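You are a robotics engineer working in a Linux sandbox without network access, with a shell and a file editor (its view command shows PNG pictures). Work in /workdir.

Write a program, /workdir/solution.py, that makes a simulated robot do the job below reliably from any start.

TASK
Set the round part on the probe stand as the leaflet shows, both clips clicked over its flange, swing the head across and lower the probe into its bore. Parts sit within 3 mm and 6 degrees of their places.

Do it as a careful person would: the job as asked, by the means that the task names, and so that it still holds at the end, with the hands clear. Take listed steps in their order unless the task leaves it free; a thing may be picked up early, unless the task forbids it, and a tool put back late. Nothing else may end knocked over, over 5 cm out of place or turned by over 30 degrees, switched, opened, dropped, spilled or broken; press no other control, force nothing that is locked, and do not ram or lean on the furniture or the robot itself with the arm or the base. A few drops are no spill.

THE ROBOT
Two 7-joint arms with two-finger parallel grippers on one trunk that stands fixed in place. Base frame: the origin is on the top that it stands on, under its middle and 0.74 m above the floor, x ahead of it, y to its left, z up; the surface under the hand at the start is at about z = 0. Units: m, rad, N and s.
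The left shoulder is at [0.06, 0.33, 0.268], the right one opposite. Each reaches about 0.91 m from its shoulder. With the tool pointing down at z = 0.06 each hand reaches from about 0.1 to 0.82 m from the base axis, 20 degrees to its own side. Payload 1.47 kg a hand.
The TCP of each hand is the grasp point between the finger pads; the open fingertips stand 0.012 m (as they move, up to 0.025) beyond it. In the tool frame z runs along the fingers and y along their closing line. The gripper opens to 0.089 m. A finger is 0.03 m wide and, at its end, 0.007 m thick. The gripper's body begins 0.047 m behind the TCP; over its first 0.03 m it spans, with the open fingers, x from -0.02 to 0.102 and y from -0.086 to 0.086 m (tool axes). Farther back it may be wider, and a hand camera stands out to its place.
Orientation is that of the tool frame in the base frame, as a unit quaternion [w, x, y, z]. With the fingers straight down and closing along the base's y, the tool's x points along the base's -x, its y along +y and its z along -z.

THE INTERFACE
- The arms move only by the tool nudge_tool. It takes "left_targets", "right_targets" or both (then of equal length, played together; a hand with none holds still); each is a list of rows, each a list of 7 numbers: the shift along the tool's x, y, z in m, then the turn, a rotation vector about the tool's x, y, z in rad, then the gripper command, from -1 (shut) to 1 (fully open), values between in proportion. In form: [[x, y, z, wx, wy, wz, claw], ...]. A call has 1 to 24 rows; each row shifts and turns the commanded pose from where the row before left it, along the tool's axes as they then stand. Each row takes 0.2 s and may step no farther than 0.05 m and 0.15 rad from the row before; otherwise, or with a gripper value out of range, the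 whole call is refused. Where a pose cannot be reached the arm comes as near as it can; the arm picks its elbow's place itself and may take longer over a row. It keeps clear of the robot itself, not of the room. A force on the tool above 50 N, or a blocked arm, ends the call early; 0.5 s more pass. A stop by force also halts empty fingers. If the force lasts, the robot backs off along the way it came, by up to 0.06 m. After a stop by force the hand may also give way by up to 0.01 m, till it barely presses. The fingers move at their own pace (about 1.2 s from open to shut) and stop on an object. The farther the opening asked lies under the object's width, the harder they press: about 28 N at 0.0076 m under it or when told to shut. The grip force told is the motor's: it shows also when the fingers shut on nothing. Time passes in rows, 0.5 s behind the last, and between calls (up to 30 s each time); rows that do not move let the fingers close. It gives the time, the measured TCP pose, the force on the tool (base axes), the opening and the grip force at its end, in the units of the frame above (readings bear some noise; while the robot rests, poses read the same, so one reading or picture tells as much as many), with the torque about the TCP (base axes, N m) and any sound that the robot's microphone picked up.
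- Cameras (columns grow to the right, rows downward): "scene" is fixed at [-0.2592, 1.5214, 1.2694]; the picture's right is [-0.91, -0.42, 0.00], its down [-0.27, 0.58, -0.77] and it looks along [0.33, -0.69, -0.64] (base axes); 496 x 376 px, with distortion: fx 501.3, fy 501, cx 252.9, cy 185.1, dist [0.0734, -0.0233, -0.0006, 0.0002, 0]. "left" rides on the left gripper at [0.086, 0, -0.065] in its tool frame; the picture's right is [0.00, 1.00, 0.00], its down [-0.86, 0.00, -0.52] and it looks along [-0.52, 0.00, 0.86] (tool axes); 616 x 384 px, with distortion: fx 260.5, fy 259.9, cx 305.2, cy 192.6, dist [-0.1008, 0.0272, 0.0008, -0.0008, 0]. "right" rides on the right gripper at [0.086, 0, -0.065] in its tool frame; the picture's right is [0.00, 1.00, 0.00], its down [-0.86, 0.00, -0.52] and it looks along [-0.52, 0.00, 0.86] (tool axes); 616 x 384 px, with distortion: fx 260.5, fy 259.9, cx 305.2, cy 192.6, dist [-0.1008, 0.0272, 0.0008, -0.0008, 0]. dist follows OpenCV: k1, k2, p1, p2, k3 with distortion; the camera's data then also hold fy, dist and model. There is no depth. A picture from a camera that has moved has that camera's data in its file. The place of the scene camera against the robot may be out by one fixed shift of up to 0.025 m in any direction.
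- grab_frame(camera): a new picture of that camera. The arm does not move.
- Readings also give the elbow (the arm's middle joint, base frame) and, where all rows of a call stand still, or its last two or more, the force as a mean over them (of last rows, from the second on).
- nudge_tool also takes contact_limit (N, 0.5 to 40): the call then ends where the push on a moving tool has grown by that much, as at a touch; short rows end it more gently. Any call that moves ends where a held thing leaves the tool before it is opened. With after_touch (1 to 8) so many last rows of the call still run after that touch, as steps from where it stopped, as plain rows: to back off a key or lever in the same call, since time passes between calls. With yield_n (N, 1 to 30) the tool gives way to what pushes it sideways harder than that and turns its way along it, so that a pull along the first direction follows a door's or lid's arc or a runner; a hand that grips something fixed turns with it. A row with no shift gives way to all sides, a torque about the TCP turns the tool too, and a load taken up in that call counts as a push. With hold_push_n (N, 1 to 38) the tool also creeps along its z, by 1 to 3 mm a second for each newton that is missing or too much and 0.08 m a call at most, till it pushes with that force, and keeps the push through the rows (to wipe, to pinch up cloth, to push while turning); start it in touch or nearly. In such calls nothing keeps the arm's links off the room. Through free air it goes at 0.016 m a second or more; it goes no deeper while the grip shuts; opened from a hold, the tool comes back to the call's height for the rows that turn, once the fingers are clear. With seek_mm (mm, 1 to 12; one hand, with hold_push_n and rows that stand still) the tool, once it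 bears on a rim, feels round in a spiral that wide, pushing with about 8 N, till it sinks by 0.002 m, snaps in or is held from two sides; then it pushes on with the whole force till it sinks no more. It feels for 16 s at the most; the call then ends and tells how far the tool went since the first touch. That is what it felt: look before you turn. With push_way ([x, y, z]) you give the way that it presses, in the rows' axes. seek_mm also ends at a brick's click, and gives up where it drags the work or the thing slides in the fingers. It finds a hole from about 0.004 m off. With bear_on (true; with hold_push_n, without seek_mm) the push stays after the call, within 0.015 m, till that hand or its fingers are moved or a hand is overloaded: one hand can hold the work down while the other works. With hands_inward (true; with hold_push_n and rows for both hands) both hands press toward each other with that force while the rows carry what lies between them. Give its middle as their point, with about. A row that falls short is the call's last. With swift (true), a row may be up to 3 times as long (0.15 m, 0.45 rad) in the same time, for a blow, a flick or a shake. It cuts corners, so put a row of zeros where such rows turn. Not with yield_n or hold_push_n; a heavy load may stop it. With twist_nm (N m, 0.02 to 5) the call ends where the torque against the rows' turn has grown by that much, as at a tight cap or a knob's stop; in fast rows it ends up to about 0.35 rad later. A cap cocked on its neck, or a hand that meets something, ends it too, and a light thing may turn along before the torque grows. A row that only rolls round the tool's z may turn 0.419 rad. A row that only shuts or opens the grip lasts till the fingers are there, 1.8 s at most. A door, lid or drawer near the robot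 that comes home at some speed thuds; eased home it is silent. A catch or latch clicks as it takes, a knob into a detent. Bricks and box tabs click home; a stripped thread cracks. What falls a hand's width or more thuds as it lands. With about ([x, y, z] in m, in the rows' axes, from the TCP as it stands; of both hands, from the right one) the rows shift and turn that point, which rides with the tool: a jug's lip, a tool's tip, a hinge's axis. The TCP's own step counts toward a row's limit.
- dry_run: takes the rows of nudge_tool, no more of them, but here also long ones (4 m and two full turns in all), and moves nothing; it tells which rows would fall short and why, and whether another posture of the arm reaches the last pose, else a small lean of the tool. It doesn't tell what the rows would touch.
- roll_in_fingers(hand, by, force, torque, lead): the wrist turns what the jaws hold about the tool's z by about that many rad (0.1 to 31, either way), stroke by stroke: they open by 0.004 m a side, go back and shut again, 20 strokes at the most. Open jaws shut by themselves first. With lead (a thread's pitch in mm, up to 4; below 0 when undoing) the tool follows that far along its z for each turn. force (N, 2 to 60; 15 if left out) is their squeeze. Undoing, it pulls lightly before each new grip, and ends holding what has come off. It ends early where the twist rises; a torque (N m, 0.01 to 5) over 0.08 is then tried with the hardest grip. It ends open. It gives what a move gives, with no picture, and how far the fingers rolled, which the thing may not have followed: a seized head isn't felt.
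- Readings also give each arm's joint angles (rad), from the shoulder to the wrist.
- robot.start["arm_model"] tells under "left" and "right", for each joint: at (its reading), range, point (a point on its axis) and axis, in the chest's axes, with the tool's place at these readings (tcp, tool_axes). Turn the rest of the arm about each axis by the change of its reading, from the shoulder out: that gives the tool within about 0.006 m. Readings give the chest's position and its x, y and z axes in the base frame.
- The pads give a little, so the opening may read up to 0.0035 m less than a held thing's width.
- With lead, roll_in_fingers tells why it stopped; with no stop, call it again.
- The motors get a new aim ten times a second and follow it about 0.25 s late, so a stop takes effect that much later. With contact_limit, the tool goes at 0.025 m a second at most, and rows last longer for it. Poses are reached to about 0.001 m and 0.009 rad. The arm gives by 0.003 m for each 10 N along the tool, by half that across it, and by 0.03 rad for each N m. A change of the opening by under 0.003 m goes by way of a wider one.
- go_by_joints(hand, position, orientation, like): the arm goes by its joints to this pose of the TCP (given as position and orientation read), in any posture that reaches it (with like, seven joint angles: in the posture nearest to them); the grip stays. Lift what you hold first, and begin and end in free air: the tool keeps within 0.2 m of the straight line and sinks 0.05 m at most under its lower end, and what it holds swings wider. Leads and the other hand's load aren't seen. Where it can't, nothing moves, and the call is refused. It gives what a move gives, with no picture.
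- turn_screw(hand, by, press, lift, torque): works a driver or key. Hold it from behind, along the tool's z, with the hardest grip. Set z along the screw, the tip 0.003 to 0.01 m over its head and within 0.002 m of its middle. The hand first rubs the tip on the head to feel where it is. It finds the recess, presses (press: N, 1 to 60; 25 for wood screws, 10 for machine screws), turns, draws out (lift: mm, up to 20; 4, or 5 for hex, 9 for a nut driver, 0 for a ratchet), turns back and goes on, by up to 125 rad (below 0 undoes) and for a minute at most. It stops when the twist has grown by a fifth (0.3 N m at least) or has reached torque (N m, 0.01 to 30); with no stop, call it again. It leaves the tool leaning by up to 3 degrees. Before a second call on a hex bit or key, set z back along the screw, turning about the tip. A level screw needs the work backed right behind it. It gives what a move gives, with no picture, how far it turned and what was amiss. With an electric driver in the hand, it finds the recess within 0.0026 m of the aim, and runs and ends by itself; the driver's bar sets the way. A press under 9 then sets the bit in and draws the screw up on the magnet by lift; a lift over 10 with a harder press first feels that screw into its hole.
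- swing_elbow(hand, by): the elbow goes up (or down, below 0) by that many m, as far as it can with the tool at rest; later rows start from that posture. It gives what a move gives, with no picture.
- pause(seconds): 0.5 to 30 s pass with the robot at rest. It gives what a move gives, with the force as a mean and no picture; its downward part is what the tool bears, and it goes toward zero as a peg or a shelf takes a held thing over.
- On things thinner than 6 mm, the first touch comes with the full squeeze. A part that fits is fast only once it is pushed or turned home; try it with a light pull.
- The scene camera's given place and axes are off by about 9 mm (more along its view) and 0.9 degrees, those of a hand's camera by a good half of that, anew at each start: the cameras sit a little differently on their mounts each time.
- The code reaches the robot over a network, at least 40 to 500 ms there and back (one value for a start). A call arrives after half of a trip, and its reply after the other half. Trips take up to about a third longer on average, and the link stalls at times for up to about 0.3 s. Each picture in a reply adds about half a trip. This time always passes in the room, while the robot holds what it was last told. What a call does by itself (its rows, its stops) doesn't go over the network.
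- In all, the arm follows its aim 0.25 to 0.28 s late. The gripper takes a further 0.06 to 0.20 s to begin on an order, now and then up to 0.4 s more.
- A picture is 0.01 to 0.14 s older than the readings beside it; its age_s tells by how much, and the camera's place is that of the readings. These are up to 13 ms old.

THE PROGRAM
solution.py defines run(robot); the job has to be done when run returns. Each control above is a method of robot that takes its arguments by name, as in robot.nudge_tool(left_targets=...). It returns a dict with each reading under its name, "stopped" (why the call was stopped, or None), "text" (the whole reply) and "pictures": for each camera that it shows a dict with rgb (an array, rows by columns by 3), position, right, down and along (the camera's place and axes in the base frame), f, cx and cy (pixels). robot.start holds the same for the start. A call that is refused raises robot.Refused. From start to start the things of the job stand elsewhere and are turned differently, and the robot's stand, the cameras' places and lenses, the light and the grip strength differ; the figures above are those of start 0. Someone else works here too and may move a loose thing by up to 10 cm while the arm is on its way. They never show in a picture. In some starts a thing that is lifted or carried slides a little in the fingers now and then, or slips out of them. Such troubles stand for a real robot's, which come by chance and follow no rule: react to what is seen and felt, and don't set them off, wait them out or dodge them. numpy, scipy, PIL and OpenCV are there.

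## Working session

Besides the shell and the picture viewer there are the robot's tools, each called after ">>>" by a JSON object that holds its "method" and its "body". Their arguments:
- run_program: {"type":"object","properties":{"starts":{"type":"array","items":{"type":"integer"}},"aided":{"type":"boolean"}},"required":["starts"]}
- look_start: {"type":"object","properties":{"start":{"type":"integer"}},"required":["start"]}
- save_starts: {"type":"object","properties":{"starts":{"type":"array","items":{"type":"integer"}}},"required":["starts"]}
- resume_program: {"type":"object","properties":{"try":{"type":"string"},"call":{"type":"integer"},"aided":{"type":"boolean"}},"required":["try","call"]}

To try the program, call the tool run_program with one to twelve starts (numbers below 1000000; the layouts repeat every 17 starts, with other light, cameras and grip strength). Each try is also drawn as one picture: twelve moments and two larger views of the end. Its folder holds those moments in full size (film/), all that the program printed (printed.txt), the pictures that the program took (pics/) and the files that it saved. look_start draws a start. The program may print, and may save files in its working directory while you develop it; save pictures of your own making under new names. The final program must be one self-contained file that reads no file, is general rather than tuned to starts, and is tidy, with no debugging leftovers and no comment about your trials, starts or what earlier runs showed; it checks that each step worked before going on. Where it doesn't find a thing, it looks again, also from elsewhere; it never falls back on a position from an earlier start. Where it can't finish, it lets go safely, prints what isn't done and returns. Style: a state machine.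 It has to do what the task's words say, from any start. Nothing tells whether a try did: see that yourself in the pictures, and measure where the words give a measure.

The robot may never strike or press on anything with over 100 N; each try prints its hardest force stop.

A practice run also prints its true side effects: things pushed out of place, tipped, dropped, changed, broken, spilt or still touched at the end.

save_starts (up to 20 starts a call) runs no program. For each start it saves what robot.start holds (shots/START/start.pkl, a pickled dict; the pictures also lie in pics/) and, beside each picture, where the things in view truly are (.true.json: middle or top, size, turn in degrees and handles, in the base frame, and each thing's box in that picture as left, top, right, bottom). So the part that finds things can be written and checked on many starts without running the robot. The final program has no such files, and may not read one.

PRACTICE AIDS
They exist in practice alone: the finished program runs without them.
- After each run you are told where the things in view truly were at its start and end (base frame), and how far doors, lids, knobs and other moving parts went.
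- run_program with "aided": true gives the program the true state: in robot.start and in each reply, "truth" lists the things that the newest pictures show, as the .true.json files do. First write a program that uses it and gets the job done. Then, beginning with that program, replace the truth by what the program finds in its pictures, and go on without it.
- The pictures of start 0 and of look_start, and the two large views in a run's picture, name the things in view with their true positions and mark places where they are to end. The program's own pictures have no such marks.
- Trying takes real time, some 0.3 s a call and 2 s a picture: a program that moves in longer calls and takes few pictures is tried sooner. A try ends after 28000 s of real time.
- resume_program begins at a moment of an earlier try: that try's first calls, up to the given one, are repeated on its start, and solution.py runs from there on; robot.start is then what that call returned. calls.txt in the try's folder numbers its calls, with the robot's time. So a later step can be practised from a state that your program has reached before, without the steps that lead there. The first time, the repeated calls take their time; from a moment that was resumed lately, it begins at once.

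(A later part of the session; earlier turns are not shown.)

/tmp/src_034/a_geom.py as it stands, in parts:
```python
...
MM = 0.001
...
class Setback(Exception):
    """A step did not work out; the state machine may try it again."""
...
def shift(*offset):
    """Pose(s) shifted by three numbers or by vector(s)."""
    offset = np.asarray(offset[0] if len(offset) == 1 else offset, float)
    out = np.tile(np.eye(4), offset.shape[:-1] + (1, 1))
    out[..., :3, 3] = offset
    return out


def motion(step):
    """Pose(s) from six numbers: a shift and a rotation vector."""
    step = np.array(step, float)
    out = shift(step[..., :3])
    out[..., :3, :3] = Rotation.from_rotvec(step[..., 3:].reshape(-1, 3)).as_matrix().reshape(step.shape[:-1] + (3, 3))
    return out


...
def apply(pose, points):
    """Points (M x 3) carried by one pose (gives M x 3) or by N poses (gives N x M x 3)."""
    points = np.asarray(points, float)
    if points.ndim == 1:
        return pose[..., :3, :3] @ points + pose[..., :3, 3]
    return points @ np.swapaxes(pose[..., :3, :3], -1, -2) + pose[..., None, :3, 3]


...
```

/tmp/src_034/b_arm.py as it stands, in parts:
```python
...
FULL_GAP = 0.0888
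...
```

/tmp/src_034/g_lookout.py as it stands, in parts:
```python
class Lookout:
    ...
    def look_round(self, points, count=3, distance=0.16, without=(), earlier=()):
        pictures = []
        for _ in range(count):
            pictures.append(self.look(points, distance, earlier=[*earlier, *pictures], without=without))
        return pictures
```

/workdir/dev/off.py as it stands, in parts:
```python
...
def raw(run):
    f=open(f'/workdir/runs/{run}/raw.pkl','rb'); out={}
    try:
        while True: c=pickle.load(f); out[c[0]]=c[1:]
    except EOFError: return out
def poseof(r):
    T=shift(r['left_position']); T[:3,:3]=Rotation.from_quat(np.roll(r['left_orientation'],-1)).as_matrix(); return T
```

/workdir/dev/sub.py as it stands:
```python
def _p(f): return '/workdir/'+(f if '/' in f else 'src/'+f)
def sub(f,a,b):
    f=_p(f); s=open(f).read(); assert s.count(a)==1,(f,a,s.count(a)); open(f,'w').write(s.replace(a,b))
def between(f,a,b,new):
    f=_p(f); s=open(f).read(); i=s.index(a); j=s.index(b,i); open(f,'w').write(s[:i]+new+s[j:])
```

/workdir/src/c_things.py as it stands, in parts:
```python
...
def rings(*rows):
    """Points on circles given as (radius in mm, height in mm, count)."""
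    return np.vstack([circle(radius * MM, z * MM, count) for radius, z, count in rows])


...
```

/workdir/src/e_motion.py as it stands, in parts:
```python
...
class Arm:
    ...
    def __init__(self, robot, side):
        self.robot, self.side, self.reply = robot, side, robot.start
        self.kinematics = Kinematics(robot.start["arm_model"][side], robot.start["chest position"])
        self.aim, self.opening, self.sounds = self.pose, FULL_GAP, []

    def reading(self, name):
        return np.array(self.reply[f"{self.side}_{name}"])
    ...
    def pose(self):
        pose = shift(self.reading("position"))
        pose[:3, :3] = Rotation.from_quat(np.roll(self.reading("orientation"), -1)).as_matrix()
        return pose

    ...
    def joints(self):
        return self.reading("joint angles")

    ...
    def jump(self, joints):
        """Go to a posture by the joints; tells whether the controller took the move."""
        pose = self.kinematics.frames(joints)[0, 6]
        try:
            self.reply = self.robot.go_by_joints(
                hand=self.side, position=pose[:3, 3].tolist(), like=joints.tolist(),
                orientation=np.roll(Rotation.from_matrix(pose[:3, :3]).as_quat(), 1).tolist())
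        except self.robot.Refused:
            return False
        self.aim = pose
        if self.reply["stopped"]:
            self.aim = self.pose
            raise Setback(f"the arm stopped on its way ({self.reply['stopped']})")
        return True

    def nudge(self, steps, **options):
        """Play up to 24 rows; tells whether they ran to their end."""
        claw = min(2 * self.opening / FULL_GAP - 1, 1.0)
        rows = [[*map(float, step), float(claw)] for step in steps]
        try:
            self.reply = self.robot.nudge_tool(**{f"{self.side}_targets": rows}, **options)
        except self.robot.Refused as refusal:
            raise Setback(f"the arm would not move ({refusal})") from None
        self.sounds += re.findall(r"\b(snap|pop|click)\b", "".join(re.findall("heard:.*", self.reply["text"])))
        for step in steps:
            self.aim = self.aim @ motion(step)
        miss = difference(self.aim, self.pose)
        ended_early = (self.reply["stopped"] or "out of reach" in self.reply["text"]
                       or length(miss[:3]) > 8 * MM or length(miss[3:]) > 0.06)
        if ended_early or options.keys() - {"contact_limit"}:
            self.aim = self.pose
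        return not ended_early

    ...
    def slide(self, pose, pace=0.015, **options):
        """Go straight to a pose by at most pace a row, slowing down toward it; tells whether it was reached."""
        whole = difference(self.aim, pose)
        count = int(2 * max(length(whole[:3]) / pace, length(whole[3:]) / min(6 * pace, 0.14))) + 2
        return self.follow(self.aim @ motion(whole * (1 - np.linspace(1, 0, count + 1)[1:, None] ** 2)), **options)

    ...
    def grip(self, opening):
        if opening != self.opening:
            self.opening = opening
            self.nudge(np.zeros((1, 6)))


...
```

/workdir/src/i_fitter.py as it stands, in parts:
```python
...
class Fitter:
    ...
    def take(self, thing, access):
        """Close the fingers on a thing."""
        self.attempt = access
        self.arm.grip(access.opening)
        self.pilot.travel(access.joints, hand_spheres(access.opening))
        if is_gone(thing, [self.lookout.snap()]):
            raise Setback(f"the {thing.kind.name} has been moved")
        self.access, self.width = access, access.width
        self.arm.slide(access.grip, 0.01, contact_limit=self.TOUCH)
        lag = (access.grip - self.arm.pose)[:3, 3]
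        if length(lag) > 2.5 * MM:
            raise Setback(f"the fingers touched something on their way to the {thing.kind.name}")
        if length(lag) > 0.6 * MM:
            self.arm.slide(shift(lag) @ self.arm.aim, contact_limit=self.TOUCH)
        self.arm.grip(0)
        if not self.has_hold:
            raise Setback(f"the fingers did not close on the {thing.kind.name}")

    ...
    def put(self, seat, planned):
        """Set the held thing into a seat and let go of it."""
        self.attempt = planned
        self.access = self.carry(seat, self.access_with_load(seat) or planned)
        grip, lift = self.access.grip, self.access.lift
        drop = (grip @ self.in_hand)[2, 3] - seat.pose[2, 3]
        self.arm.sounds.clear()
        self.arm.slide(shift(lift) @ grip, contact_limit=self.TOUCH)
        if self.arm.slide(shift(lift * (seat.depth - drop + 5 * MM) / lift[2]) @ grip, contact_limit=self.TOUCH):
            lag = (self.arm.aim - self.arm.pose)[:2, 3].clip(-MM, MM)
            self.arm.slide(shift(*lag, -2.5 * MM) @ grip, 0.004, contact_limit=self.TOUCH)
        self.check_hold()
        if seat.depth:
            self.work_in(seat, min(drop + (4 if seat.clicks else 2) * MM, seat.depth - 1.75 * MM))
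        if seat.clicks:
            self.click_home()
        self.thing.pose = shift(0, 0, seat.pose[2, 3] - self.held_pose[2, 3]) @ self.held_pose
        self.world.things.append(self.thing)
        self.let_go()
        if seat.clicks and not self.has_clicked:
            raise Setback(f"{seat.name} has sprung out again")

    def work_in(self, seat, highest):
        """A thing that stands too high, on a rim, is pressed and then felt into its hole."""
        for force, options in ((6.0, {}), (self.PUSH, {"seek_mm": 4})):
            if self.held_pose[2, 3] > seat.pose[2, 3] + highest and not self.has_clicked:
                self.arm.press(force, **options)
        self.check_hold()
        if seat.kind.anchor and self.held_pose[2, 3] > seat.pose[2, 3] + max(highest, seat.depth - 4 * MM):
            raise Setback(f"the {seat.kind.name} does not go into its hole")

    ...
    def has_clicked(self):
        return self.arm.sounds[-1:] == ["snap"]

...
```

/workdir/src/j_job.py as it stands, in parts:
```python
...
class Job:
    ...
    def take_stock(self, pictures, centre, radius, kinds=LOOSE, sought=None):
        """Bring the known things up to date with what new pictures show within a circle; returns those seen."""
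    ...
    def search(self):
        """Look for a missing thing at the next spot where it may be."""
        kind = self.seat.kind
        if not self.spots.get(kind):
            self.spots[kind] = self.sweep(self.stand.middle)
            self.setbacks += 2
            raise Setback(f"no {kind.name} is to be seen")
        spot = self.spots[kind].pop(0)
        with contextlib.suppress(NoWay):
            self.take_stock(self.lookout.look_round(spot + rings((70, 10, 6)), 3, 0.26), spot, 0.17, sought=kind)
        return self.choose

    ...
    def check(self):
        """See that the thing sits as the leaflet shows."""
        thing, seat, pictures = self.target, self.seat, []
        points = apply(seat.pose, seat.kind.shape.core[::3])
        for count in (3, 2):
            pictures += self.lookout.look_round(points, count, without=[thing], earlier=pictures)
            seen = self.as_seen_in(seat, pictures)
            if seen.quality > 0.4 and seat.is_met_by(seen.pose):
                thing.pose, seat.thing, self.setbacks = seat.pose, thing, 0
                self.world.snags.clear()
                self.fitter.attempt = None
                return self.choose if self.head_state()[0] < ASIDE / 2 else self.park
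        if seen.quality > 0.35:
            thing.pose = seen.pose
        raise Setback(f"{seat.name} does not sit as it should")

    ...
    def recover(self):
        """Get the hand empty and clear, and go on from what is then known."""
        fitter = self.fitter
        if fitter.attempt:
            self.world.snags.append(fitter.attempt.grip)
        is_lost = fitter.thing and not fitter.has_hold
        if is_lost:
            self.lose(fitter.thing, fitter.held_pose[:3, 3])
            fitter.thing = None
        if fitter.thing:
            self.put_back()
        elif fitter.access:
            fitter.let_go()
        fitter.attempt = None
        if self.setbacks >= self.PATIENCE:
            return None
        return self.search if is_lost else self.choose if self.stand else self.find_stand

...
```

```bash
cd /workdir; W=190 ./lg 037_start63 | grep -B5 -A4 'heard: pop'; W=190 ./lg 037_start63 | grep  'heard'; W=190 ./lg 037_start63 | grep -A14 'STATE adjust' | grep nudge
```

```text
414 t663.1 go -> [179.3 421.2 117.8] F [-0.4, -0.6, -0.8] gap 22.1 0.1 [-1.2 -0.4 0.4 2.8 0.2 1.4 -2.3]
415 t664.4 go -> [264.3 469.6 133.8] F [-0.4, 0.7, -0.1] gap 22.1 0.1 [-1. -0.8 0.5 2.9 0.4 1. -2.1]
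416 PIC v084
417 t667.6 nudge11 [-0. -0. 45.] c-0.50 {lim4.0} -> [264.6 469.4 88.3] F [-0.7, 0.1, 0.7] gap 22.1 0.0
418 t668.6 nudge2 [-0.2 0.4 -0.7] c-0.50 {lim4.0} -> [263.7 470. 89.6] F [0.7, -0.6, 0.3] gap 22.1 0.0
419 t669.8 nudge1 [0. 0. 0.] c-1.00 -> [263.7 469.9 89.4] F [-0.2, -0.3, 0.3] gap 15.5 27.1 heard: pop
420 t672.8 nudge12 [0.6 0.2 0.3] c-1.00 {lim13.0} -> [263.4 469.2 88.9] F [-2.6, 3.1, 0.1] gap 15.5 27.0 heard: snap
421 t674.7 nudge1 [0. 0. 0.] c-0.50 -> [263. 469.3 88.9] F [0.6, 0.3, 1.0] gap 21.8 0.1
422 t677.4 nudge7 [ 0. 0.1 -44.5] c-0.50 {lim13.0} -> [264.6 469. 133.9] F [0.4, -0.5, 0.0] gap 21.8 0.0
# STATE check call 422
375 t610.8 nudge8 [0. 0. 0.] c-1.00 {'hold_push_n': 6.0, } -> [261.3 471. 90.4] F [-2.6, -3.5, 4.1] gap 15.7 26.6 heard: snap
419 t669.8 nudge1 [0. 0. 0.] c-1.00 -> [263.7 469.9 89.4] F [-0.2, -0.3, 0.3] gap 15.5 27.1 heard: pop
420 t672.8 nudge12 [0.6 0.2 0.3] c-1.00 {lim13.0} -> [263.4 469.2 88.9] F [-2.6, 3.1, 0.1] gap 15.5 27.0 heard: snap
512 t814.7 nudge8 [0. 0. 0.] c-1.00 {'hold_push_n': 6.0, } -> [267. 365.2 91.1] F [-2.0, -0.8, 4.0] gap 15.9 27.6 heard: snap
650 t1024.0 nudge24 [ 8.3 194.9 -0.3] c-1.00 {lim13.0} -> [264.3 418.2 258.6] F [-0.7, 1.9, 0.7] gap 30.2 26.8 heard: click stopped in row 24 touch
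412 t660.2 nudge1 [0. 0. 0.] c-0.50 -> [263.2 549.7 82.4] F [-0.2, 0.5, -0.3] gap 22.1 0.1
417 t667.6 nudge11 [-0. -0. 45.] c-0.50 {lim4.0} -> [264.6 469.4 88.3] F [-0.7, 0.1, 0.7] gap 22.1 0.0
418 t668.6 nudge2 [-0.2 0.4 -0.7] c-0.50 {lim4.0} -> [263.7 470. 89.6] F [0.7, -0.6, 0.3] gap 22.1 0.0
419 t669.8 nudge1 [0. 0. 0.] c-1.00 -> [263.7 469.9 89.4] F [-0.2, -0.3, 0.3] gap 15.5 27.1 heard: pop
420 t672.8 nudge12 [0.6 0.2 0.3] c-1.00 {lim13.0} -> [263.4 469.2 88.9] F [-2.6, 3.1, 0.1] gap 15.5 27.0 heard: snap
421 t674.7 nudge1 [0. 0. 0.] c-0.50 -> [263. 469.3 88.9] F [0.6, 0.3, 1.0] gap 21.8 0.1
422 t677.4 nudge7 [ 0. 0.1 -44.5] c-0.50 {lim13.0} -> [264.6 469. 133.9] F [0.4, -0.5, 0.0] gap 21.8 0.0
546 t865.0 nudge1 [0. 0. 0.] c-0.50 -> [268.5 370. 141. ] F [-0.2, 0.0, 0.5] gap 22.4 0.0
552 t875.1 nudge10 [-0. 0. 45.] c-0.50 {lim4.0} -> [264.7 368.3 89.7] F [0.3, -0.2, 0.3] gap 22.4 0.1
553 t876.1 nudge2 [0.3 0.2 0.7] c-0.50 {lim4.0} -> [264.6 368.3 88.7] F [-0.3, 0.3, 0.3] gap 22.4 0.0
554 t877.3 nudge1 [0. 0. 0.] c-1.00 -> [264.6 368.1 88.7] F [0.4, -1.2, 0.5] gap 15.9 26.9
555 t880.3 nudge12 [-0.6 -0.7 -0.4] c-1.00 {lim13.0} -> [264.6 368.2 88.9] F [-0.8, 0.9, 1.3] gap 15.9 27.0
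556 t881.5 nudge1 [0. 0. 0.] c-0.50 -> [264.6 368.2 88.8] F [-0.2, -0.4, -0.3] gap 21.7 0.2
557 t884.2 nudge8 [ 0.2 -0. -45.2] c-0.50 {lim13.0} -> [265.2 367.9 134.9] F [0.0, -0.3, 0.0] gap 21.7 0.0
```

```bash
cd /workdir; cat > t.py <<'E'
exec(open('/workdir/dev/off.py').read())
for pat in ('034_*','037_*'):
  A=[];B=[];C=[]
  for run in sorted(glob.glob('/workdir/runs/'+pat)):
    R=raw(run.split('/')[-1]); ks=sorted(R)
    for i,k in enumerate(ks):
        n,kw,r=R[k]
        if n=='nudge_tool' and len(kw.get('left_targets',[]))==1 and kw['left_targets'][0][6]==-1:
            j=i-1
            while R[ks[j]][0]!='go_by_joints': j-=1
            g=R[ks[j]][1]; T=poseof({'left_position':g['position'],'left_orientation':g['orientation']})
            if i-j not in(2,3) or len(R[ks[j+1]][1]['left_targets'])<5: continue
            for row in R[ks[j+1]][1]['left_targets']: T=T@motion(row[:6])
            e=lambda m:(poseof(R[ks[m]][2])[:3,3]-T[:3,3])*1e3
            (A if i-j==2 else B).append([*e(j+1),*e(i-1),*e(i)])
  for name,X in (('plain',A),('comp',B)):
    if X: X=np.array(X); print(pat,name,len(X),'rms',np.sqrt((X**2).mean(0)).round(2),'max',np.abs(X).max(0).round(1), 'slope',[round(np.polyfit(X[:,a],X[:,6+a],1)[0],2) for a in range(3)])
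E
python t.py
```

```text
034_* plain 62 rms [0.5  0.52 0.57 0.5  0.52 0.57 0.51 0.49 0.58] max [1.5 1.5 1.3 1.5 1.5 1.3 1.6 1.1 1.4] slope [np.float64(0.98), np.float64(0.88), np.float64(0.95)]
037_* plain 29 rms [0.28 0.22 0.27 0.28 0.22 0.27 0.33 0.23 0.3 ] max [0.5 0.4 0.4 0.5 0.4 0.4 0.6 0.4 0.7] slope [np.float64(1.07), np.float64(0.75), np.float64(0.97)]
037_* comp 35 rms [0.41 0.42 0.72 0.42 0.39 0.5  0.38 0.4  0.54] max [0.8 1.1 1.3 1.2 0.9 0.9 0.8 0.9 1.2] slope [np.float64(-0.27), np.float64(-0.28), np.float64(-0.52)]
```

```bash
cd /workdir; cat > /tmp/ed.py <<'E'
exec(open('/workdir/dev/sub.py').read())
sub('i_fitter.py','self.arm.slide(shift(lag) @ self.arm.aim, contact','self.arm.slide(shift(0.7 * lag) @ self.arm.aim, contact')
sub('e_motion.py','''        self.aim, self.opening, self.sounds = self.pose, FULL_GAP, []

''','''        self.aim, self.opening = self.pose, FULL_GAP
        self.last_sound = None      # a clip snaps as it takes and pops as it lets go

    def receive(self, reply):
        self.reply = reply
        for sound in re.findall(r"\\b(snap|pop)\\b", "".join(re.findall("heard:.*", reply["text"]))):
            self.last_sound = sound

''')
sub('e_motion.py','''            self.reply = self.robot.go_by_joints(
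                hand=self.side, position=pose[:3, 3].tolist(), like=joints.tolist(),
                orientation=np.roll(Rotation.from_matrix(pose[:3, :3]).as_quat(), 1).tolist())
''','''            self.receive(self.robot.go_by_joints(
                hand=self.side, position=pose[:3, 3].tolist(), like=joints.tolist(),
                orientation=np.roll(Rotation.from_matrix(pose[:3, :3]).as_quat(), 1).tolist()))
''')
sub('e_motion.py','''self.reply = self.robot.nudge_tool(**{f"{self.side}_targets": rows}, **options)''','''self.receive(self.robot.nudge_tool(**{f"{self.side}_targets": rows}, **options))''')
between('e_motion.py','        self.sounds += re','        for step in steps:\n            self.aim','')
sub('i_fitter.py','''        self.arm.sounds.clear()
''','''        if seat.clicks:
            self.arm.last_sound = None
''')
sub('i_fitter.py','return self.arm.sounds[-1:] == ["snap"]','return self.arm.last_sound == "snap"')
sub('i_fitter.py','seat.pose[2, 3] + highest and not self.has_clicked:','seat.pose[2, 3] + highest and not (seat.clicks and self.has_clicked):')
sub('i_fitter.py','''        if seat.clicks and not self.has_clicked:
            raise Setback(f"{seat.name} has sprung out again")
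''','')
sub('j_job.py','''        points = apply(seat.pose, seat.kind.shape.core[::3])
        for count in (3, 2):
''','''        if seat.clicks and not self.fitter.has_clicked:
            raise Setback(f"{seat.name} has sprung out again")
        points = apply(seat.pose, seat.kind.shape.core[::3])
        for count in (3, 2):
''')
sub('j_job.py','''        spot = self.spots[kind].pop(0)
        with contextlib.suppress(NoWay):
            self.take_stock(self.lookout.look_round(spot + rings((70, 10, 6)), 3, 0.26), spot, 0.17, sought=kind)
''','''        spot = self.spots[kind][0]
        with contextlib.suppress(NoWay):
            self.take_stock(self.lookout.look_round(spot + rings((70, 10, 6)), 3, 0.26), spot, 0.17, sought=kind)
        del self.spots[kind][0]
''')
sub('j_job.py','''            fitter.thing = None
        if fitter.thing:''','''            fitter.thing = None
            self.arm.grip(fitter.width + 4 * MM)
        if fitter.thing:''')
E
python /tmp/ed.py; grep -n 'sounds' src/*.py dev/*.py; W=210 ./lg 037_start66 | grep -B4 -A8 'SETBACK the hand is caught'; W=230 ./lg 037_start66 | grep -B5 -A7 'SETBACK the centring pin has left'; grep -n 'STATE put' runs/034_start54/log.txt; sed -n 175,300p src/e_motion.py
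```

```text
96 t181.7 nudge1 [0. 0. 0.] c-1.00 -> [187.3 335.7 44.5] F [0.4, 0.2, 0.8] gap 12.1 23.1
97 PIC v023
# load [-0.2 -0.2 0.2] [0. 0. 0.]
98 t184.7 nudge7 [-22.5 0. -39. ] c-1.00 {lim13.0} -> [187.1 336.4 85.5] F [0.2, -0.5, -0.4] gap 0.1 17.5 stopped in row 7 (left hand): the held thing left the tool; the commanded pose is now the measured one
# SETBACK the hand is caught, or has lost its load
# STATE recover call 98
99 t186.0 nudge1 [0. 0. 0.] c-0.55 -> [187.1 336.4 85.5] F [0.4, 0.2, 0.2] gap 19.9 0.1
100 t187.1 nudge2 [-2.1 -0. -3.6] c-0.55 {lim13.0} -> [186.8 336.5 89.5] F [0.6, 0.4, 1.1] gap 19.9 0.1
# STATE search call 100
101 t188.9 go -> [221.6 351.5 142.1] F [0.3, 0.0, 0.6] gap 19.9 0.1 [-0.3 -0.5 0. 2.7 0.1 1.4 -0.9]
102 t190.5 go -> [234.3 409.7 195.3] F [-0.3, 0.5, -0.6] gap 19.9 0.0 [-0.4 -0.4 -0.3 2.5 0.1 1.6 -1.5]
103 t192.1 go -> [203.6 488.3 241.7] F [0.0, 0.5, -0.4] gap 19.9 0.0 [-0.5 -0.3 -0.6 2.3 0.2 1.8 -2.1]
104 t193.8 go -> [128.6 553.7 285. ] F [-0.6, 0.3, -0.4] gap 19.9 0.1 [-0.6 -0.2 -0.9 2.1 0.2 2. -2.7]
223 t387.6 nudge10 [15.4 -0. 42.3] c-0.55 {lim4.0} -> [143.7 461.3 43.5] F [-0.3, 0.2, -0.9] gap 20.0 0.0
224 t388.9 nudge1 [0. 0. 0.] c-1.00 -> [143.7 461.3 43.5] F [0.0, -0.4, 0.2] gap 11.8 23.1
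225 PIC v049
# load [-0.2 0.3 0.2] [-0. -1.1 -0. ]
226 t392.0 nudge7 [-15.4 -0. -42.3] c-1.00 {lim13.0} -> [144.8 461.6 88.1] F [-0.5, 0.4, -0.3] gap 0.0 18.2
# SETBACK the centring pin has left the fingers
# STATE recover call 226
# STATE search call 226
227 t393.0 go -> [145.6 463. 89. ] F [-0.6, 0.6, -0.1] gap 0.0 18.5 stopped (left hand): the held thing left the tool; the commanded pose is now the measured one [-1.1 -0.6 0.1 3. 0.1 1.1 0. ] POSTURE [-1.1 -0.9 0.1 2.8 0.1 1.3 -0
# SETBACK the arm stopped on its way (stopped (left hand): the held thing left the tool; the commanded pose is now the measured one)
# STATE recover call 227
# STATE choose call 227
# STATE search call 227
83:# STATE put call 63
138:# STATE put call 106
202:# STATE put call 158
265:# STATE put call 209
327:# STATE put call 259
395:# STATE put call 313
435:# STATE put call 344
520:# STATE put call 415
559:# STATE put call 445
        raise NoWay("the arm does not keep to its route")


class Route:
    """Stops from the arm's posture to a goal: a tree of clear legs grows from each end until the two meet.

    The four kinds of room (see Pilot.rooms) each have a berth.  Near an end that is tighter, less will do.
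    """

    BERTHS, WIDENING = np.array([0.016, 0.047, 0.028, 0.003]), np.array([0.08, 0.25, 0.08, 0.02])
    LEVERS, STEP = np.array([0.6, 0.6, 0.5, 0.5, 0.3, 0.3, 0.15]), 0.012

    def __init__(self, pilot, goal, hand):
        self.pilot, self.hand, self.ends = pilot, hand, np.array([pilot.arm.joints, goal])
        self.least, self.haste = pilot.rooms(self.ends, hand) - MM, 1.0
        self.nodes, self.parents, self.sides = self.ends, np.array([-1, -1]), np.array([0, 1])
        path = self.ends if self.are_open(self.ends[:1], self.ends[1:])[0] else self.search()
        path = self.shortened(self.shortened(path[::-1])[::-1])
        self.stops = list((path if pilot.arm.opening else self.tightened(path))[1:])

    def span(self, starts, ends):
        return length((starts - ends) * self.LEVERS)

    def tool_points(self, joints):
        return self.pilot.kinematics.frames(joints.reshape(-1, 7))[:, 6, :3, 3].reshape(joints.shape[:-1] + (3,))

    def effort(self, starts, ends):
        """How long legs are, the more so where they run high."""
        tool = self.tool_points(np.linspace(starts, ends, 5))
        steps = length(np.diff(tool, axis=0)) + self.span(starts, ends) / 8
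        return (steps * (1 + 5 * (tool[1:, ..., 2] + tool[:-1, ..., 2]))).sum(0)

    def is_clear(self, joints, tolerance):
        away = self.haste * self.span(joints[:, None], self.ends)[..., None]
        need = np.maximum(self.least + self.WIDENING * away, np.minimum(self.least + 0.4 * away, 0)).min(1)
        return (self.pilot.rooms(joints, self.hand) > np.minimum(need, self.BERTHS) - tolerance).all(1)

    def advance(self, starts, targets, tolerance=0.0):
        """How far each straight leg stays clear."""
        reached, going = starts.copy(), np.arange(len(starts))
        while len(going):
            here, there = reached[going, None], targets[going, None]
            shares = np.minimum(np.arange(1, 9) * self.STEP / (self.span(here, there) + 1e-9), 1)
            joints = here + shares[..., None] * (there - here)
            count = self.is_clear(joints.reshape(-1, 7), tolerance).reshape(-1, 8).cumprod(1).sum(1)
            reached[going[count > 0]] = joints[count > 0, count[count > 0] - 1]
            going = going[(count == 8) & (shares[:, -1] < 1)]
        return reached

    def are_open(self, starts, targets, tolerance=0.0):
        return self.span(self.advance(starts, targets, tolerance), targets) < 1e-6

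    def goes_on_from(self, joints):
        return self.are_open(joints[None], self.stops[0][None], 3 * MM)[0]

    def ways_out(self, joints):
        """Postures like this one with the tool drawn back, upward or both."""
        pose, found = self.pilot.kinematics.frames(joints)[0, 6], [joints]
        for back, up in ((0.05, 0), (0.1, 0), (0, 0.06), (0.06, 0.06), (0, 0.15), (0.1, 0.12), (0, 0.28), (0.1, 0.22)):
            options = self.pilot.kinematics.postures(shift(0, 0, up) @ pose @ shift(0, 0, -back))
            if len(options):
                found.append(options[np.square(options - joints).sum(1).argmin()])
        return np.array(found)

    def samples(self, side, spread):
        """Postures round one tree, some of them toward the other."""
        random, own, other = self.pilot.random, self.nodes[self.sides == side], self.nodes[self.sides != side]
        along = random.uniform(-1, 0.7, (80, 1)).clip(0)
        joints = random.choice(own, 80) * (1 - along) + random.choice(other, 80) * along
        return joints + random.normal(size=joints.shape) * random.uniform(0.1, 1, along.shape) * spread

    def grow(self, side, targets):
        """Extend one tree toward the targets; gives the node that comes nearest to each."""
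        own = np.flatnonzero(self.sides == side)
        nearest = own[self.span(targets[:, None], self.nodes[own]).argmin(1)]
        reached = self.advance(self.nodes[nearest], targets)
        moved = self.span(reached, self.nodes[nearest]) > 0
        self.parents = np.concatenate([self.parents, nearest[moved]])
        self.sides = np.concatenate([self.sides, np.full(moved.sum(), side)])
        nearest[moved] = len(self.nodes) + np.arange(moved.sum())
        self.nodes = np.vstack([self.nodes, reached[moved]])
        return nearest

    def branch(self, node):
        """The postures from a node's root to it."""
        return [] if node < 0 else self.branch(self.parents[node]) + [self.nodes[node]]

    def search(self):
        """Low ways are tried first, the more patiently with a load: the ceiling rises as the search goes on."""
        floor, rise = max(self.tool_points(self.ends)[:, 2].max() + 0.02, 0.16), 0.03 if self.pilot.arm.opening else 0.004
        for k in range(160):
            side, self.haste = k % 2, np.interp(k, (40, 100), (1, 0.25))
            ceiling = min(floor + rise * k, 0.55)
            targets = self.ways_out(self.ends[side]) if k % 10 < 2 else self.samples(side, min(0.2 + 0.03 * k, 0.9))
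            targets = targets[self.pilot.is_natural(targets) & (self.tool_points(targets)[:, 2] < ceiling)]
            tips = self.grow(side, np.vstack([self.ends[side], targets[:24]]))
            paths = [np.array(self.branch(a)[:-1] + self.branch(b)[::-1])
                     for a, b in zip(tips, self.grow(1 - side, self.nodes[tips]))
                     if self.span(self.nodes[a], self.nodes[b]) < 1e-6]
            if paths:
                return min(paths, key=lambda path: self.effort(path[:-1], path[1:]).sum())[::1 - 2 * side]
        raise NoWay("no clear way for the arm")

    def shortened(self, path):
        """The path with each leg led as far along it as is clear."""
        points = np.vstack([np.linspace(a, b, 4)[:-1] for a, b in zip(path, path[1:])] + [path[-1:]])
        kept = [0]
        while kept[-1] < len(points) - 1:
            later = points[kept[-1] + 1:]
            is_open = self.are_open(np.tile(points[kept[-1]], (len(later), 1)), later)
            kept.append(kept[-1] + 1 + np.flatnonzero(is_open).max(initial=0))
        return points[kept]

    def tightened(self, path):
        """The path with its stops moved about until it is short and low, as is fit for carrying a thing."""
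        path = np.vstack([np.linspace(a, b, int(np.abs(a - b).max()) + 2)[:-1] for a, b in zip(path, path[1:])] + [path[-1:]])
        for spread, k in itertools.product(np.geomspace(0.25, 0.06, 8), range(1, len(path) - 1)):
            pull = self.pilot.random.uniform(-0.5, 1, (120, 1)).clip(0) * ((path[k - 1] + path[k + 1]) / 2 - path[k])
            stops = np.vstack([path[k], path[k] + pull + self.pilot.random.normal(size=(120, 7)) * spread])
            before, after = (np.tile(path[k + step], (len(stops), 1)) for step in (-1, 1))
            gains = self.effort(before, stops) + self.effort(stops, after)
            gains = (gains[0] - gains) * self.pilot.is_natural(stops)
            good = np.argsort(-gains)[:(gains > 0.01).sum()]
            good = good[self.is_clear(stops[good], 0.0)][:6] if len(good) else good
            good = good[self.are_open(stops[good], before[good]) & self.are_open(stops[good], after[good])]
            if len(good):
```

```bash
cd /workdir; ./mk.sh hook trace; wc -l src/*.py solution.py; cat mk.sh; cat lg
```

```text
2204 solution.py
   167 src/a_geom.py
   132 src/b_arm.py
   165 src/c_things.py
    94 src/d_world.py
   302 src/e_motion.py
   336 src/f_vision.py
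    59 src/g_lookout.py
   299 src/h_grasp.py
   179 src/i_fitter.py
   381 src/j_job.py
  2204 solution.py
  4318 total
#!/bin/bash
cd /workdir; cat src/*.py $(for f in "$@"; do echo dev/$f.py; done) > solution.py; python -m py_compile solution.py && wc -l solution.py
#!/bin/bash
# compact log: lg run [from] [to]
sed 's/stopped in row . (left hand): it sank and bears again, or is held from two sides; the commanded pose is now the measured one/SANK/; s/.push_way.: \[[^]]*\]//; s/go_by_joints/go/; s/.contact_limit.: /lim/; s/the left tool went since the first touch/went/; s/stops so far: [^[]*N)\?//; s/  */ /g' /workdir/runs/$1*/log.txt | awk -v a=${2:-0} -v b=${3:-99999} '$1+0>0{c=$1+0} c>=a&&c<=b' | cut -c1-${W:-260}
```

```bash
cd /workdir; cat src/j_job.py
```

```text
# ---------------------------------------------------------------- the job

class Job:
    """The state machine: each state is a method that returns the next one."""

    LOOSE = (GLASS, PIN, PART, CLIP)
    PATIENCE = 10           # setbacks that one step may take

    def __init__(self, robot):
        self.arm, self.other_arm = Arm(robot, "left"), Arm(robot, "right")
        self.world = World(self.arm.kinematics.base)
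        self.pilot = Pilot(self.arm, self.world)
        self.lookout = Lookout(robot, self.pilot)
        self.fitter = Fitter(self.pilot, self.lookout)
        self.stand = self.head = None
        self.seats, self.setbacks = [], 0
        self.spots = {}         # for each kind, the places where a missing thing is still to be looked for
        self.decoys = []        # things that did not bear a closer look
        self.is_reviewed = self.is_done = False
        self.seat = self.target = self.transfer = self.origin = None

    def run(self, state=None):
        state = state or self.get_ready
        while state:
            try:
                state = self.step(state)
            except Setback as setback:
                print(f"setback: {setback}")
                self.setbacks += 1
                state = self.recover if self.setbacks < self.PATIENCE + 4 else None
        self.report()

    def step(self, state):
        return state()

    def report(self):
        if self.is_done:
            print("done: the part is clipped to the stand and the probe is in its bore")
            return
        left = [f"setting {seat.name}" for seat in self.seats if not seat.thing] if self.seats else ["finding the stand"]
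        print("not done: " + ", ".join(left + ["swinging the head across and lowering the probe"]))

    # ------------------------------------------------------------ what is known

    def loose(self, kind):
        seated = [seat.thing for seat in self.seats]
        return [thing for thing in self.world.things if thing.kind is kind and thing not in seated]

    def head_pose(self, angle, lowered=0.0):
        return self.stand.pose @ COLUMN @ turn(2, angle) @ shift(0, 0, -lowered)

    def head_state(self):
        """How far the head is swung, and how far lowered."""
        state = difference(self.head_pose(0), self.head.pose)
        return state[5], -state[2]

    def sightings(self, kind, pictures, centre, radius, is_sought):
        """The things of a kind that pictures show within a circle, but for those in their seats and for decoys."""
        known = [thing.pose for thing in self.loose(kind) if length((thing.middle - centre)[:2]) < radius]
        found = find(kind, pictures, centre, radius, known)
        if is_sought and not kind.anchor and not any(thing.is_sure for thing in found):
            found = find(kind, pictures, centre, radius, [thing.pose for thing in found], anyhow=True)
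        return [thing for thing in found if thing.middle[2] < Clutter.KIT_HEIGHT
                and not any(seat.kind is kind and seat.thing and thing.overlaps(seat.thing) for seat in self.seats)
                and (thing.is_sure or all(length(thing.middle - decoy.middle) > 0.03 for decoy in self.decoys))]

    def take_stock(self, pictures, centre, radius, kinds=LOOSE, sought=None):
        """Bring the known things up to date with what new pictures show within a circle; returns those seen."""
        seen = []
        for kind in kinds:
            count = kind.count - sum(seat.kind is kind and seat.thing is not None for seat in self.seats)
            found, kept = self.sightings(kind, pictures, centre, radius, kind is sought) if count else [], []
            for old in self.loose(kind):
                self.world.things.remove(old)
                same = [thing for thing in found if length(thing.middle - old.middle) < 0.02]
                if same:
                    same[0].troubles = old.troubles
                elif not is_gone(old, pictures):
                    kept.append(old)
            self.world.things += sorted(found + kept, key=lambda t: -t.quality)[:count]
            seen += found
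        self.world.update_clutter(pictures)
        return [thing for thing in seen if thing in self.world.things]

    def lose(self, thing, place):
        """Forget where a thing is; it will be looked for near a place first."""
        self.world.things = self.world.altered([thing]).things
        self.spots[thing.kind] = [place * [1, 1, 0], *self.sweep(place)]

    def sweep(self, place):
        """Spots all over the table, a little different each time, those near a place first."""
        spots = lattice(range(-20, 600, 190), range(-120, 900, 190), [0]) + self.pilot.random.uniform(-0.05, 0.05, 3) * [1, 1, 0]
        return sorted(spots, key=lambda spot: length(spot - place))

    def steady(self, thing, pictures):
        """A peg that is down in a hole stands upright in it, which tells its place better than pictures do."""
        holes = [hole for holder in self.loose(HOLDER) for hole in holes_of(holder, thing.kind)] + self.seats
        for hole in holes if thing.kind.anchor and thing.is_upright else ():
            off = thing.pose[:3, 3] - hole.pose[:3, 3]
            if hole.kind is thing.kind and length(off[:2]) < 7 * MM and abs(off[2]) < 2.5 * MM:
                upright = shift(hole.pose[:3, 3]) @ turn(2, heading(thing.pose[:3, 0]))
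                thing.pose = fit(thing.kind, upright, pictures, play=np.diag([MM, MM, 0, 0, 0, 6 * DEG]))

    def as_seen_in(self, seat, pictures):
        seen = rated(seat.kind, seat.pose, pictures)
        self.steady(seen, pictures)
        self.seen = seen
        return seen

    # ------------------------------------------------------------ states: looking

    def get_ready(self):
        """Raise both hands and park the one that is not needed."""
        for arm in (self.other_arm, self.arm):
            arm.slide(shift(0, 0, 0.38 - arm.pose[2, 3]) @ arm.pose, 0.045)
        kinematics = self.other_arm.kinematics
        options = kinematics.postures(shift(0.25, -0.62, 0.4) @ turn(2, 1.5) @ turn(1, np.pi))
        costs = 0.1 * np.abs(options - self.other_arm.joints).sum(1) - 3 * kinematics.frames(options)[:, 2, 2, 3]
        self.other_arm.jump(options[costs.argmin()])
        return self.find_stand

    def find_stand(self):
        """Look over the table from above, then round the stage, which also shows how the camera sits on its mount."""
        far = [self.lookout.look(np.array([[x, y, 0.3]]), 0.14, lean=0, yaw=0)
               for x, y in ((0.14, 0.72), (0.25, 0.48), (0.16, 0.12), (0.4, 0.2))]
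        self.lookout.camera.learn_table(far)
        found = find(STAND, far, np.array([0.25, 0.4, 0]), 0.5)
        if not found:
            raise Setback("the stand is not to be seen")
        stand = Thing(STAND, found[0].pose)
        head = Thing(HEAD, stand.pose @ COLUMN)
        self.world.things[2:] = [stand, head]
        self.world.update_clutter(far)
        near = self.lookout.look_round(apply(stand.pose, rings((45, 42, 6))), 4, 0.19)
        stand.pose = calibrated(stand.pose, near, far)
        head.pose = stand.pose @ COLUMN
        self.stand, self.head, self.seats = stand, head, leaflet(stand.pose)
        self.world.clutter = Clutter()
        self.world.update_clutter(far + near)
        pictures = far + near + [
            self.lookout.look(apply(stand.pose, lattice([80, 150], [100, 160], [10])), 0.28, lean=45 * DEG),
            self.lookout.look(apply(stand.pose, lattice([80, 170], [-90, -200], [10])), 0.3, lean=20 * DEG)]
        self.take_stock(pictures, apply(stand.pose, [0, -0.08, 0]), 0.36, (HOLDER, *self.LOOSE))
        return self.choose

    def choose(self):
        """The leaflet's next step, and a thing for it; one that lies in the seat already comes first."""
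        self.seat = next((seat for seat in self.seats if seat.thing is None), None)
        if self.seat is None:
            return self.swing if self.is_reviewed else self.review
        things = self.loose(self.seat.kind)
        if not things:
            return self.search
        self.target = min(things, key=lambda thing: thing.troubles - 0.5 * thing.is_upright - 0.3 * thing.quality
                          - 20 * (length(thing.middle - self.seat.pose[:3, 3]) < 0.035))
        return self.inspect if self.target.is_upright else self.inspect_holder

    def search(self):
        """Look for a missing thing at the next spot where it may be."""
        kind = self.seat.kind
        if not self.spots.get(kind):
            self.spots[kind] = self.sweep(self.stand.middle)
            self.setbacks += 2
            raise Setback(f"no {kind.name} is to be seen")
        spot = self.spots[kind][0]
        with contextlib.suppress(NoWay):
            self.take_stock(self.lookout.look_round(spot + rings((70, 10, 6)), 3, 0.26), spot, 0.17, sought=kind)
        del self.spots[kind][0]
        return self.choose

    def inspect_holder(self):
        """A thing that lies may have to be stood up in the holder, so its holes must be known well."""
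        for holder in self.loose(HOLDER):
            pictures = self.lookout.look_round(apply(holder.pose, rings((45, 20, 6))), 3, 0.2, without=[holder])
            seen = rated(HOLDER, fit(HOLDER, holder.pose, pictures, (8, 5), np.diag([4 * MM, 4 * MM, 0, 0, 0, 4 * DEG])), pictures)
            if seen.quality > 0.4:
                holder.pose = seen.pose
            else:
                self.take_stock(pictures, holder.middle, 0.14, (HOLDER,))
        return self.inspect

    def inspect(self):
        """Close-ups of the chosen thing and its neighbours."""
        thing, kind, was_sure, pictures = self.target, self.target.kind, self.target.is_sure, []
        thing.troubles += 1
        for count in (3, 2):
            points = apply(thing.pose, kind.shape.core[::3])
            pictures += self.lookout.look_round(points, count, without=[thing], earlier=pictures)
            seen = [other for other in self.take_stock(pictures, thing.middle, 0.07, sought=kind) if other.kind is kind]
            if seen:
                thing = self.target = min(seen, key=lambda other: length(other.middle - thing.middle) - 0.1 * other.is_sure)
                if thing.quality > kind.sure + 0.12 and length(thing.middle - points.mean(0)) < 0.035:
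                    break
            elif thing not in self.world.things:
                break
        if seen and thing.is_sure:
            self.steady(thing, pictures)
            return self.plan
        if was_sure:
            self.lose(thing, thing.middle)
            raise Setback(f"the {kind.name} is not where it was")
        self.world.things = self.world.altered([thing]).things
        self.decoys.append(thing)
        return self.choose

    # ------------------------------------------------------------ states: setting a thing

    def transfer_with(self, head_pose):
        """The best move for the chosen thing; one that is not yet due is only taken out of the way."""
        thing, pilot = self.target, Pilot(self.arm, self.world.altered([self.head], [Thing(HEAD, head_pose)]))
        seat = next(seat for seat in self.seats if seat.kind is thing.kind and not seat.thing)
        for play in (4 * MM, 2.5 * MM):
            planner = Planner(pilot, thing, seat, play)
            transfer = planner.best() if seat is self.seat else planner.detour()
            if transfer:
                return transfer
        return None

    def plan(self):
        """Find a hold that gets the thing on; failing that, make room for the fingers."""
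        thing, seat = self.target, self.seat
        if thing.kind is seat.kind and thing.troubles < 5 and (self.fitter.has_clicked or not seat.clicks):
            if seat.is_met_by(thing.pose):
                return self.check
            if seat.is_met_by(thing.pose, 7 * MM, 60 * DEG):
                return self.adjust
        self.transfer = self.transfer_with(self.head.pose)
        if self.transfer:
            return self.pick
        is_parked = self.head_state()[0] < ASIDE / 2
        if length((thing.middle - apply(self.head.pose, KNOB.at))[:2]) < 0.14 or not is_parked:
            if self.transfer_with(self.head_pose(ASIDE if is_parked else PARKED)):
                self.setbacks += 1
                self.turn_head(ASIDE if is_parked else PARKED)
                return self.inspect
        neighbours = [other for kind in self.LOOSE for other in self.loose(kind)
                      if other is not thing and length(other.middle - thing.middle) < 0.08]
        if neighbours and self.setbacks < self.PATIENCE:
            self.setbacks += 1
            self.target = min(neighbours, key=lambda other: length(other.middle - thing.middle) + 0.03 * other.troubles)
            return self.inspect
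        raise Setback(f"the fingers cannot get at the {thing.kind.name}")

    def pick(self):
        thing = self.target
        height = apply(thing.pose, thing.kind.shape.vertices)[:, 2].min()
        self.origin = Seat("its place", thing.kind, thing.pose, PEG_LENGTH * (thing.is_upright and height > 4 * MM), any_spin=False)
        self.fitter.pick(thing, self.transfer.pick)
        return self.put

    def put(self):
        goal = self.transfer.goal
        self.fitter.put(goal, self.transfer.put)
        if goal is self.seat:
            return self.check
        self.setbacks += 0.5
        return self.inspect if self.target.kind is self.seat.kind and self.setbacks < self.PATIENCE else self.recover

    def adjust(self):
        """Turn or shift a thing the last bit into its seat."""
        thing = self.target
        way = thing.pose @ motion(np.linspace(0, 1, 13)[:, None] * difference(thing.pose, self.seat.nearest(thing.pose)))
        self.fitter.lead(thing, thing.kind.waists[0], way, 3 * MM)
        return self.check

    def check(self):
        """See that the thing sits as the leaflet shows."""
        thing, seat, pictures = self.target, self.seat, []
        if seat.clicks and not self.fitter.has_clicked:
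            raise Setback(f"{seat.name} has sprung out again")
        points = apply(seat.pose, seat.kind.shape.core[::3])
        for count in (3, 2):
            pictures += self.lookout.look_round(points, count, without=[thing], earlier=pictures)
            seen = self.as_seen_in(seat, pictures)
            if seen.quality > 0.4 and seat.is_met_by(seen.pose):
                thing.pose, seat.thing, self.setbacks = seat.pose, thing, 0
                self.world.snags.clear()
                self.fitter.attempt = None
                return self.choose if self.head_state()[0] < ASIDE / 2 else self.park
        if seen.quality > 0.35:
            thing.pose = seen.pose
        raise Setback(f"{seat.name} does not sit as it should")

    def review(self):
        """Before the head comes across, see that the later steps have not shifted what the earlier ones set."""
        pictures = self.lookout.look_round(apply(self.stand.pose, rings((45, 80, 6))), 4, 0.17)
        self.is_reviewed = True
        for seat in self.seats[1:]:
            seen = self.as_seen_in(seat, pictures)
            self.lookout.robot.note('review',seat.name,round(seen.quality,2),(difference(seat.nearest(seen.pose),seen.pose)*MMDEG).round(1))
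            if seen.quality < 0.25 or not seat.is_met_by(seen.pose):
                seat.thing.troubles, seat.thing = 0, None
        return self.choose

    # ------------------------------------------------------------ states: the head

    def see_head(self):
        knob = apply(self.head.pose, KNOB.vertices[32::8])
        seen = find_head(self.head_pose(0), self.lookout.look_round(knob, 2, 0.2, without=[self.head]))
        self.seen = seen
        if seen.quality < 0.4:
            raise Setback("the head is not to be made out")
        self.head.pose = seen.pose

    def lead_head(self, way):
        self.fitter.lead(self.head, KNOB, np.array(way), 0.012)

    def turn_head(self, angle):
        """Swing the head by its knob; at either end it is led against its stop."""
        self.see_head()
        start, lowered = self.head_state()
        beyond = {PARKED: -0.5 * DEG, ACROSS: 1.5 * DEG}.get(angle, 0)
        self.lead_head([self.head_pose(a, lowered) for a in np.linspace(start, angle + beyond, 25)])
        if abs(self.head_state()[0] - angle) > 3 * DEG:
            raise Setback("the head does not swing all the way")

    def park(self):
        self.turn_head(PARKED)
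        return self.choose

    def swing(self):
        if abs(self.head_state()[0] - ACROSS) > 1.5 * DEG:
            self.turn_head(ACROSS)
        return self.lower

    def lower(self):
        """Push the head down the column to its stop, which brings the probe into the bore."""
        self.see_head()
        angle, lowered = self.head_state()
        if abs(angle - ACROSS) > 2 * DEG:
            raise Setback("the probe is not over the bore")
        self.head.pose = self.head_pose(ACROSS, lowered)
        self.lead_head([self.head_pose(ACROSS, z) for z in np.linspace(lowered, STROKE + 4 * MM, 25)])
        return self.finish

    def finish(self):
        """With the hand clear, see that the head has stayed across and down."""
        self.see_head()
        angle, lowered = self.head_state()
        if abs(angle - ACROSS) > 2 * DEG or lowered < STROKE - 4 * MM:
            raise Setback("the head is not across and down")
        self.is_done = True
        return None

    # ------------------------------------------------------------ states: after a setback

    def recover(self):
        """Get the hand empty and clear, and go on from what is then known."""
        fitter = self.fitter
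        if fitter.attempt:
            self.world.snags.append(fitter.attempt.grip)
        is_lost = fitter.thing and not fitter.has_hold
        if is_lost:
            self.lose(fitter.thing, fitter.held_pose[:3, 3])
            fitter.thing = None
            self.arm.grip(fitter.width + 4 * MM)
        if fitter.thing:
            self.put_back()
        elif fitter.access:
            fitter.let_go()
        fitter.attempt = None
        if self.setbacks >= self.PATIENCE:
            return None
        return self.search if is_lost else self.choose if self.stand else self.find_stand

    def put_back(self):
        """Return the held thing to where it was taken from, or else set it down where the hand is."""
        fitter = self.fitter
        if fitter.access:
            fitter.withdraw()
        try:
            fitter.put(self.origin, self.transfer.pick)
        except NoWay:
            self.lose(fitter.thing, fitter.held_pose[:3, 3])
            fitter.set_down()


def run(robot):
    Job(robot).run()
```

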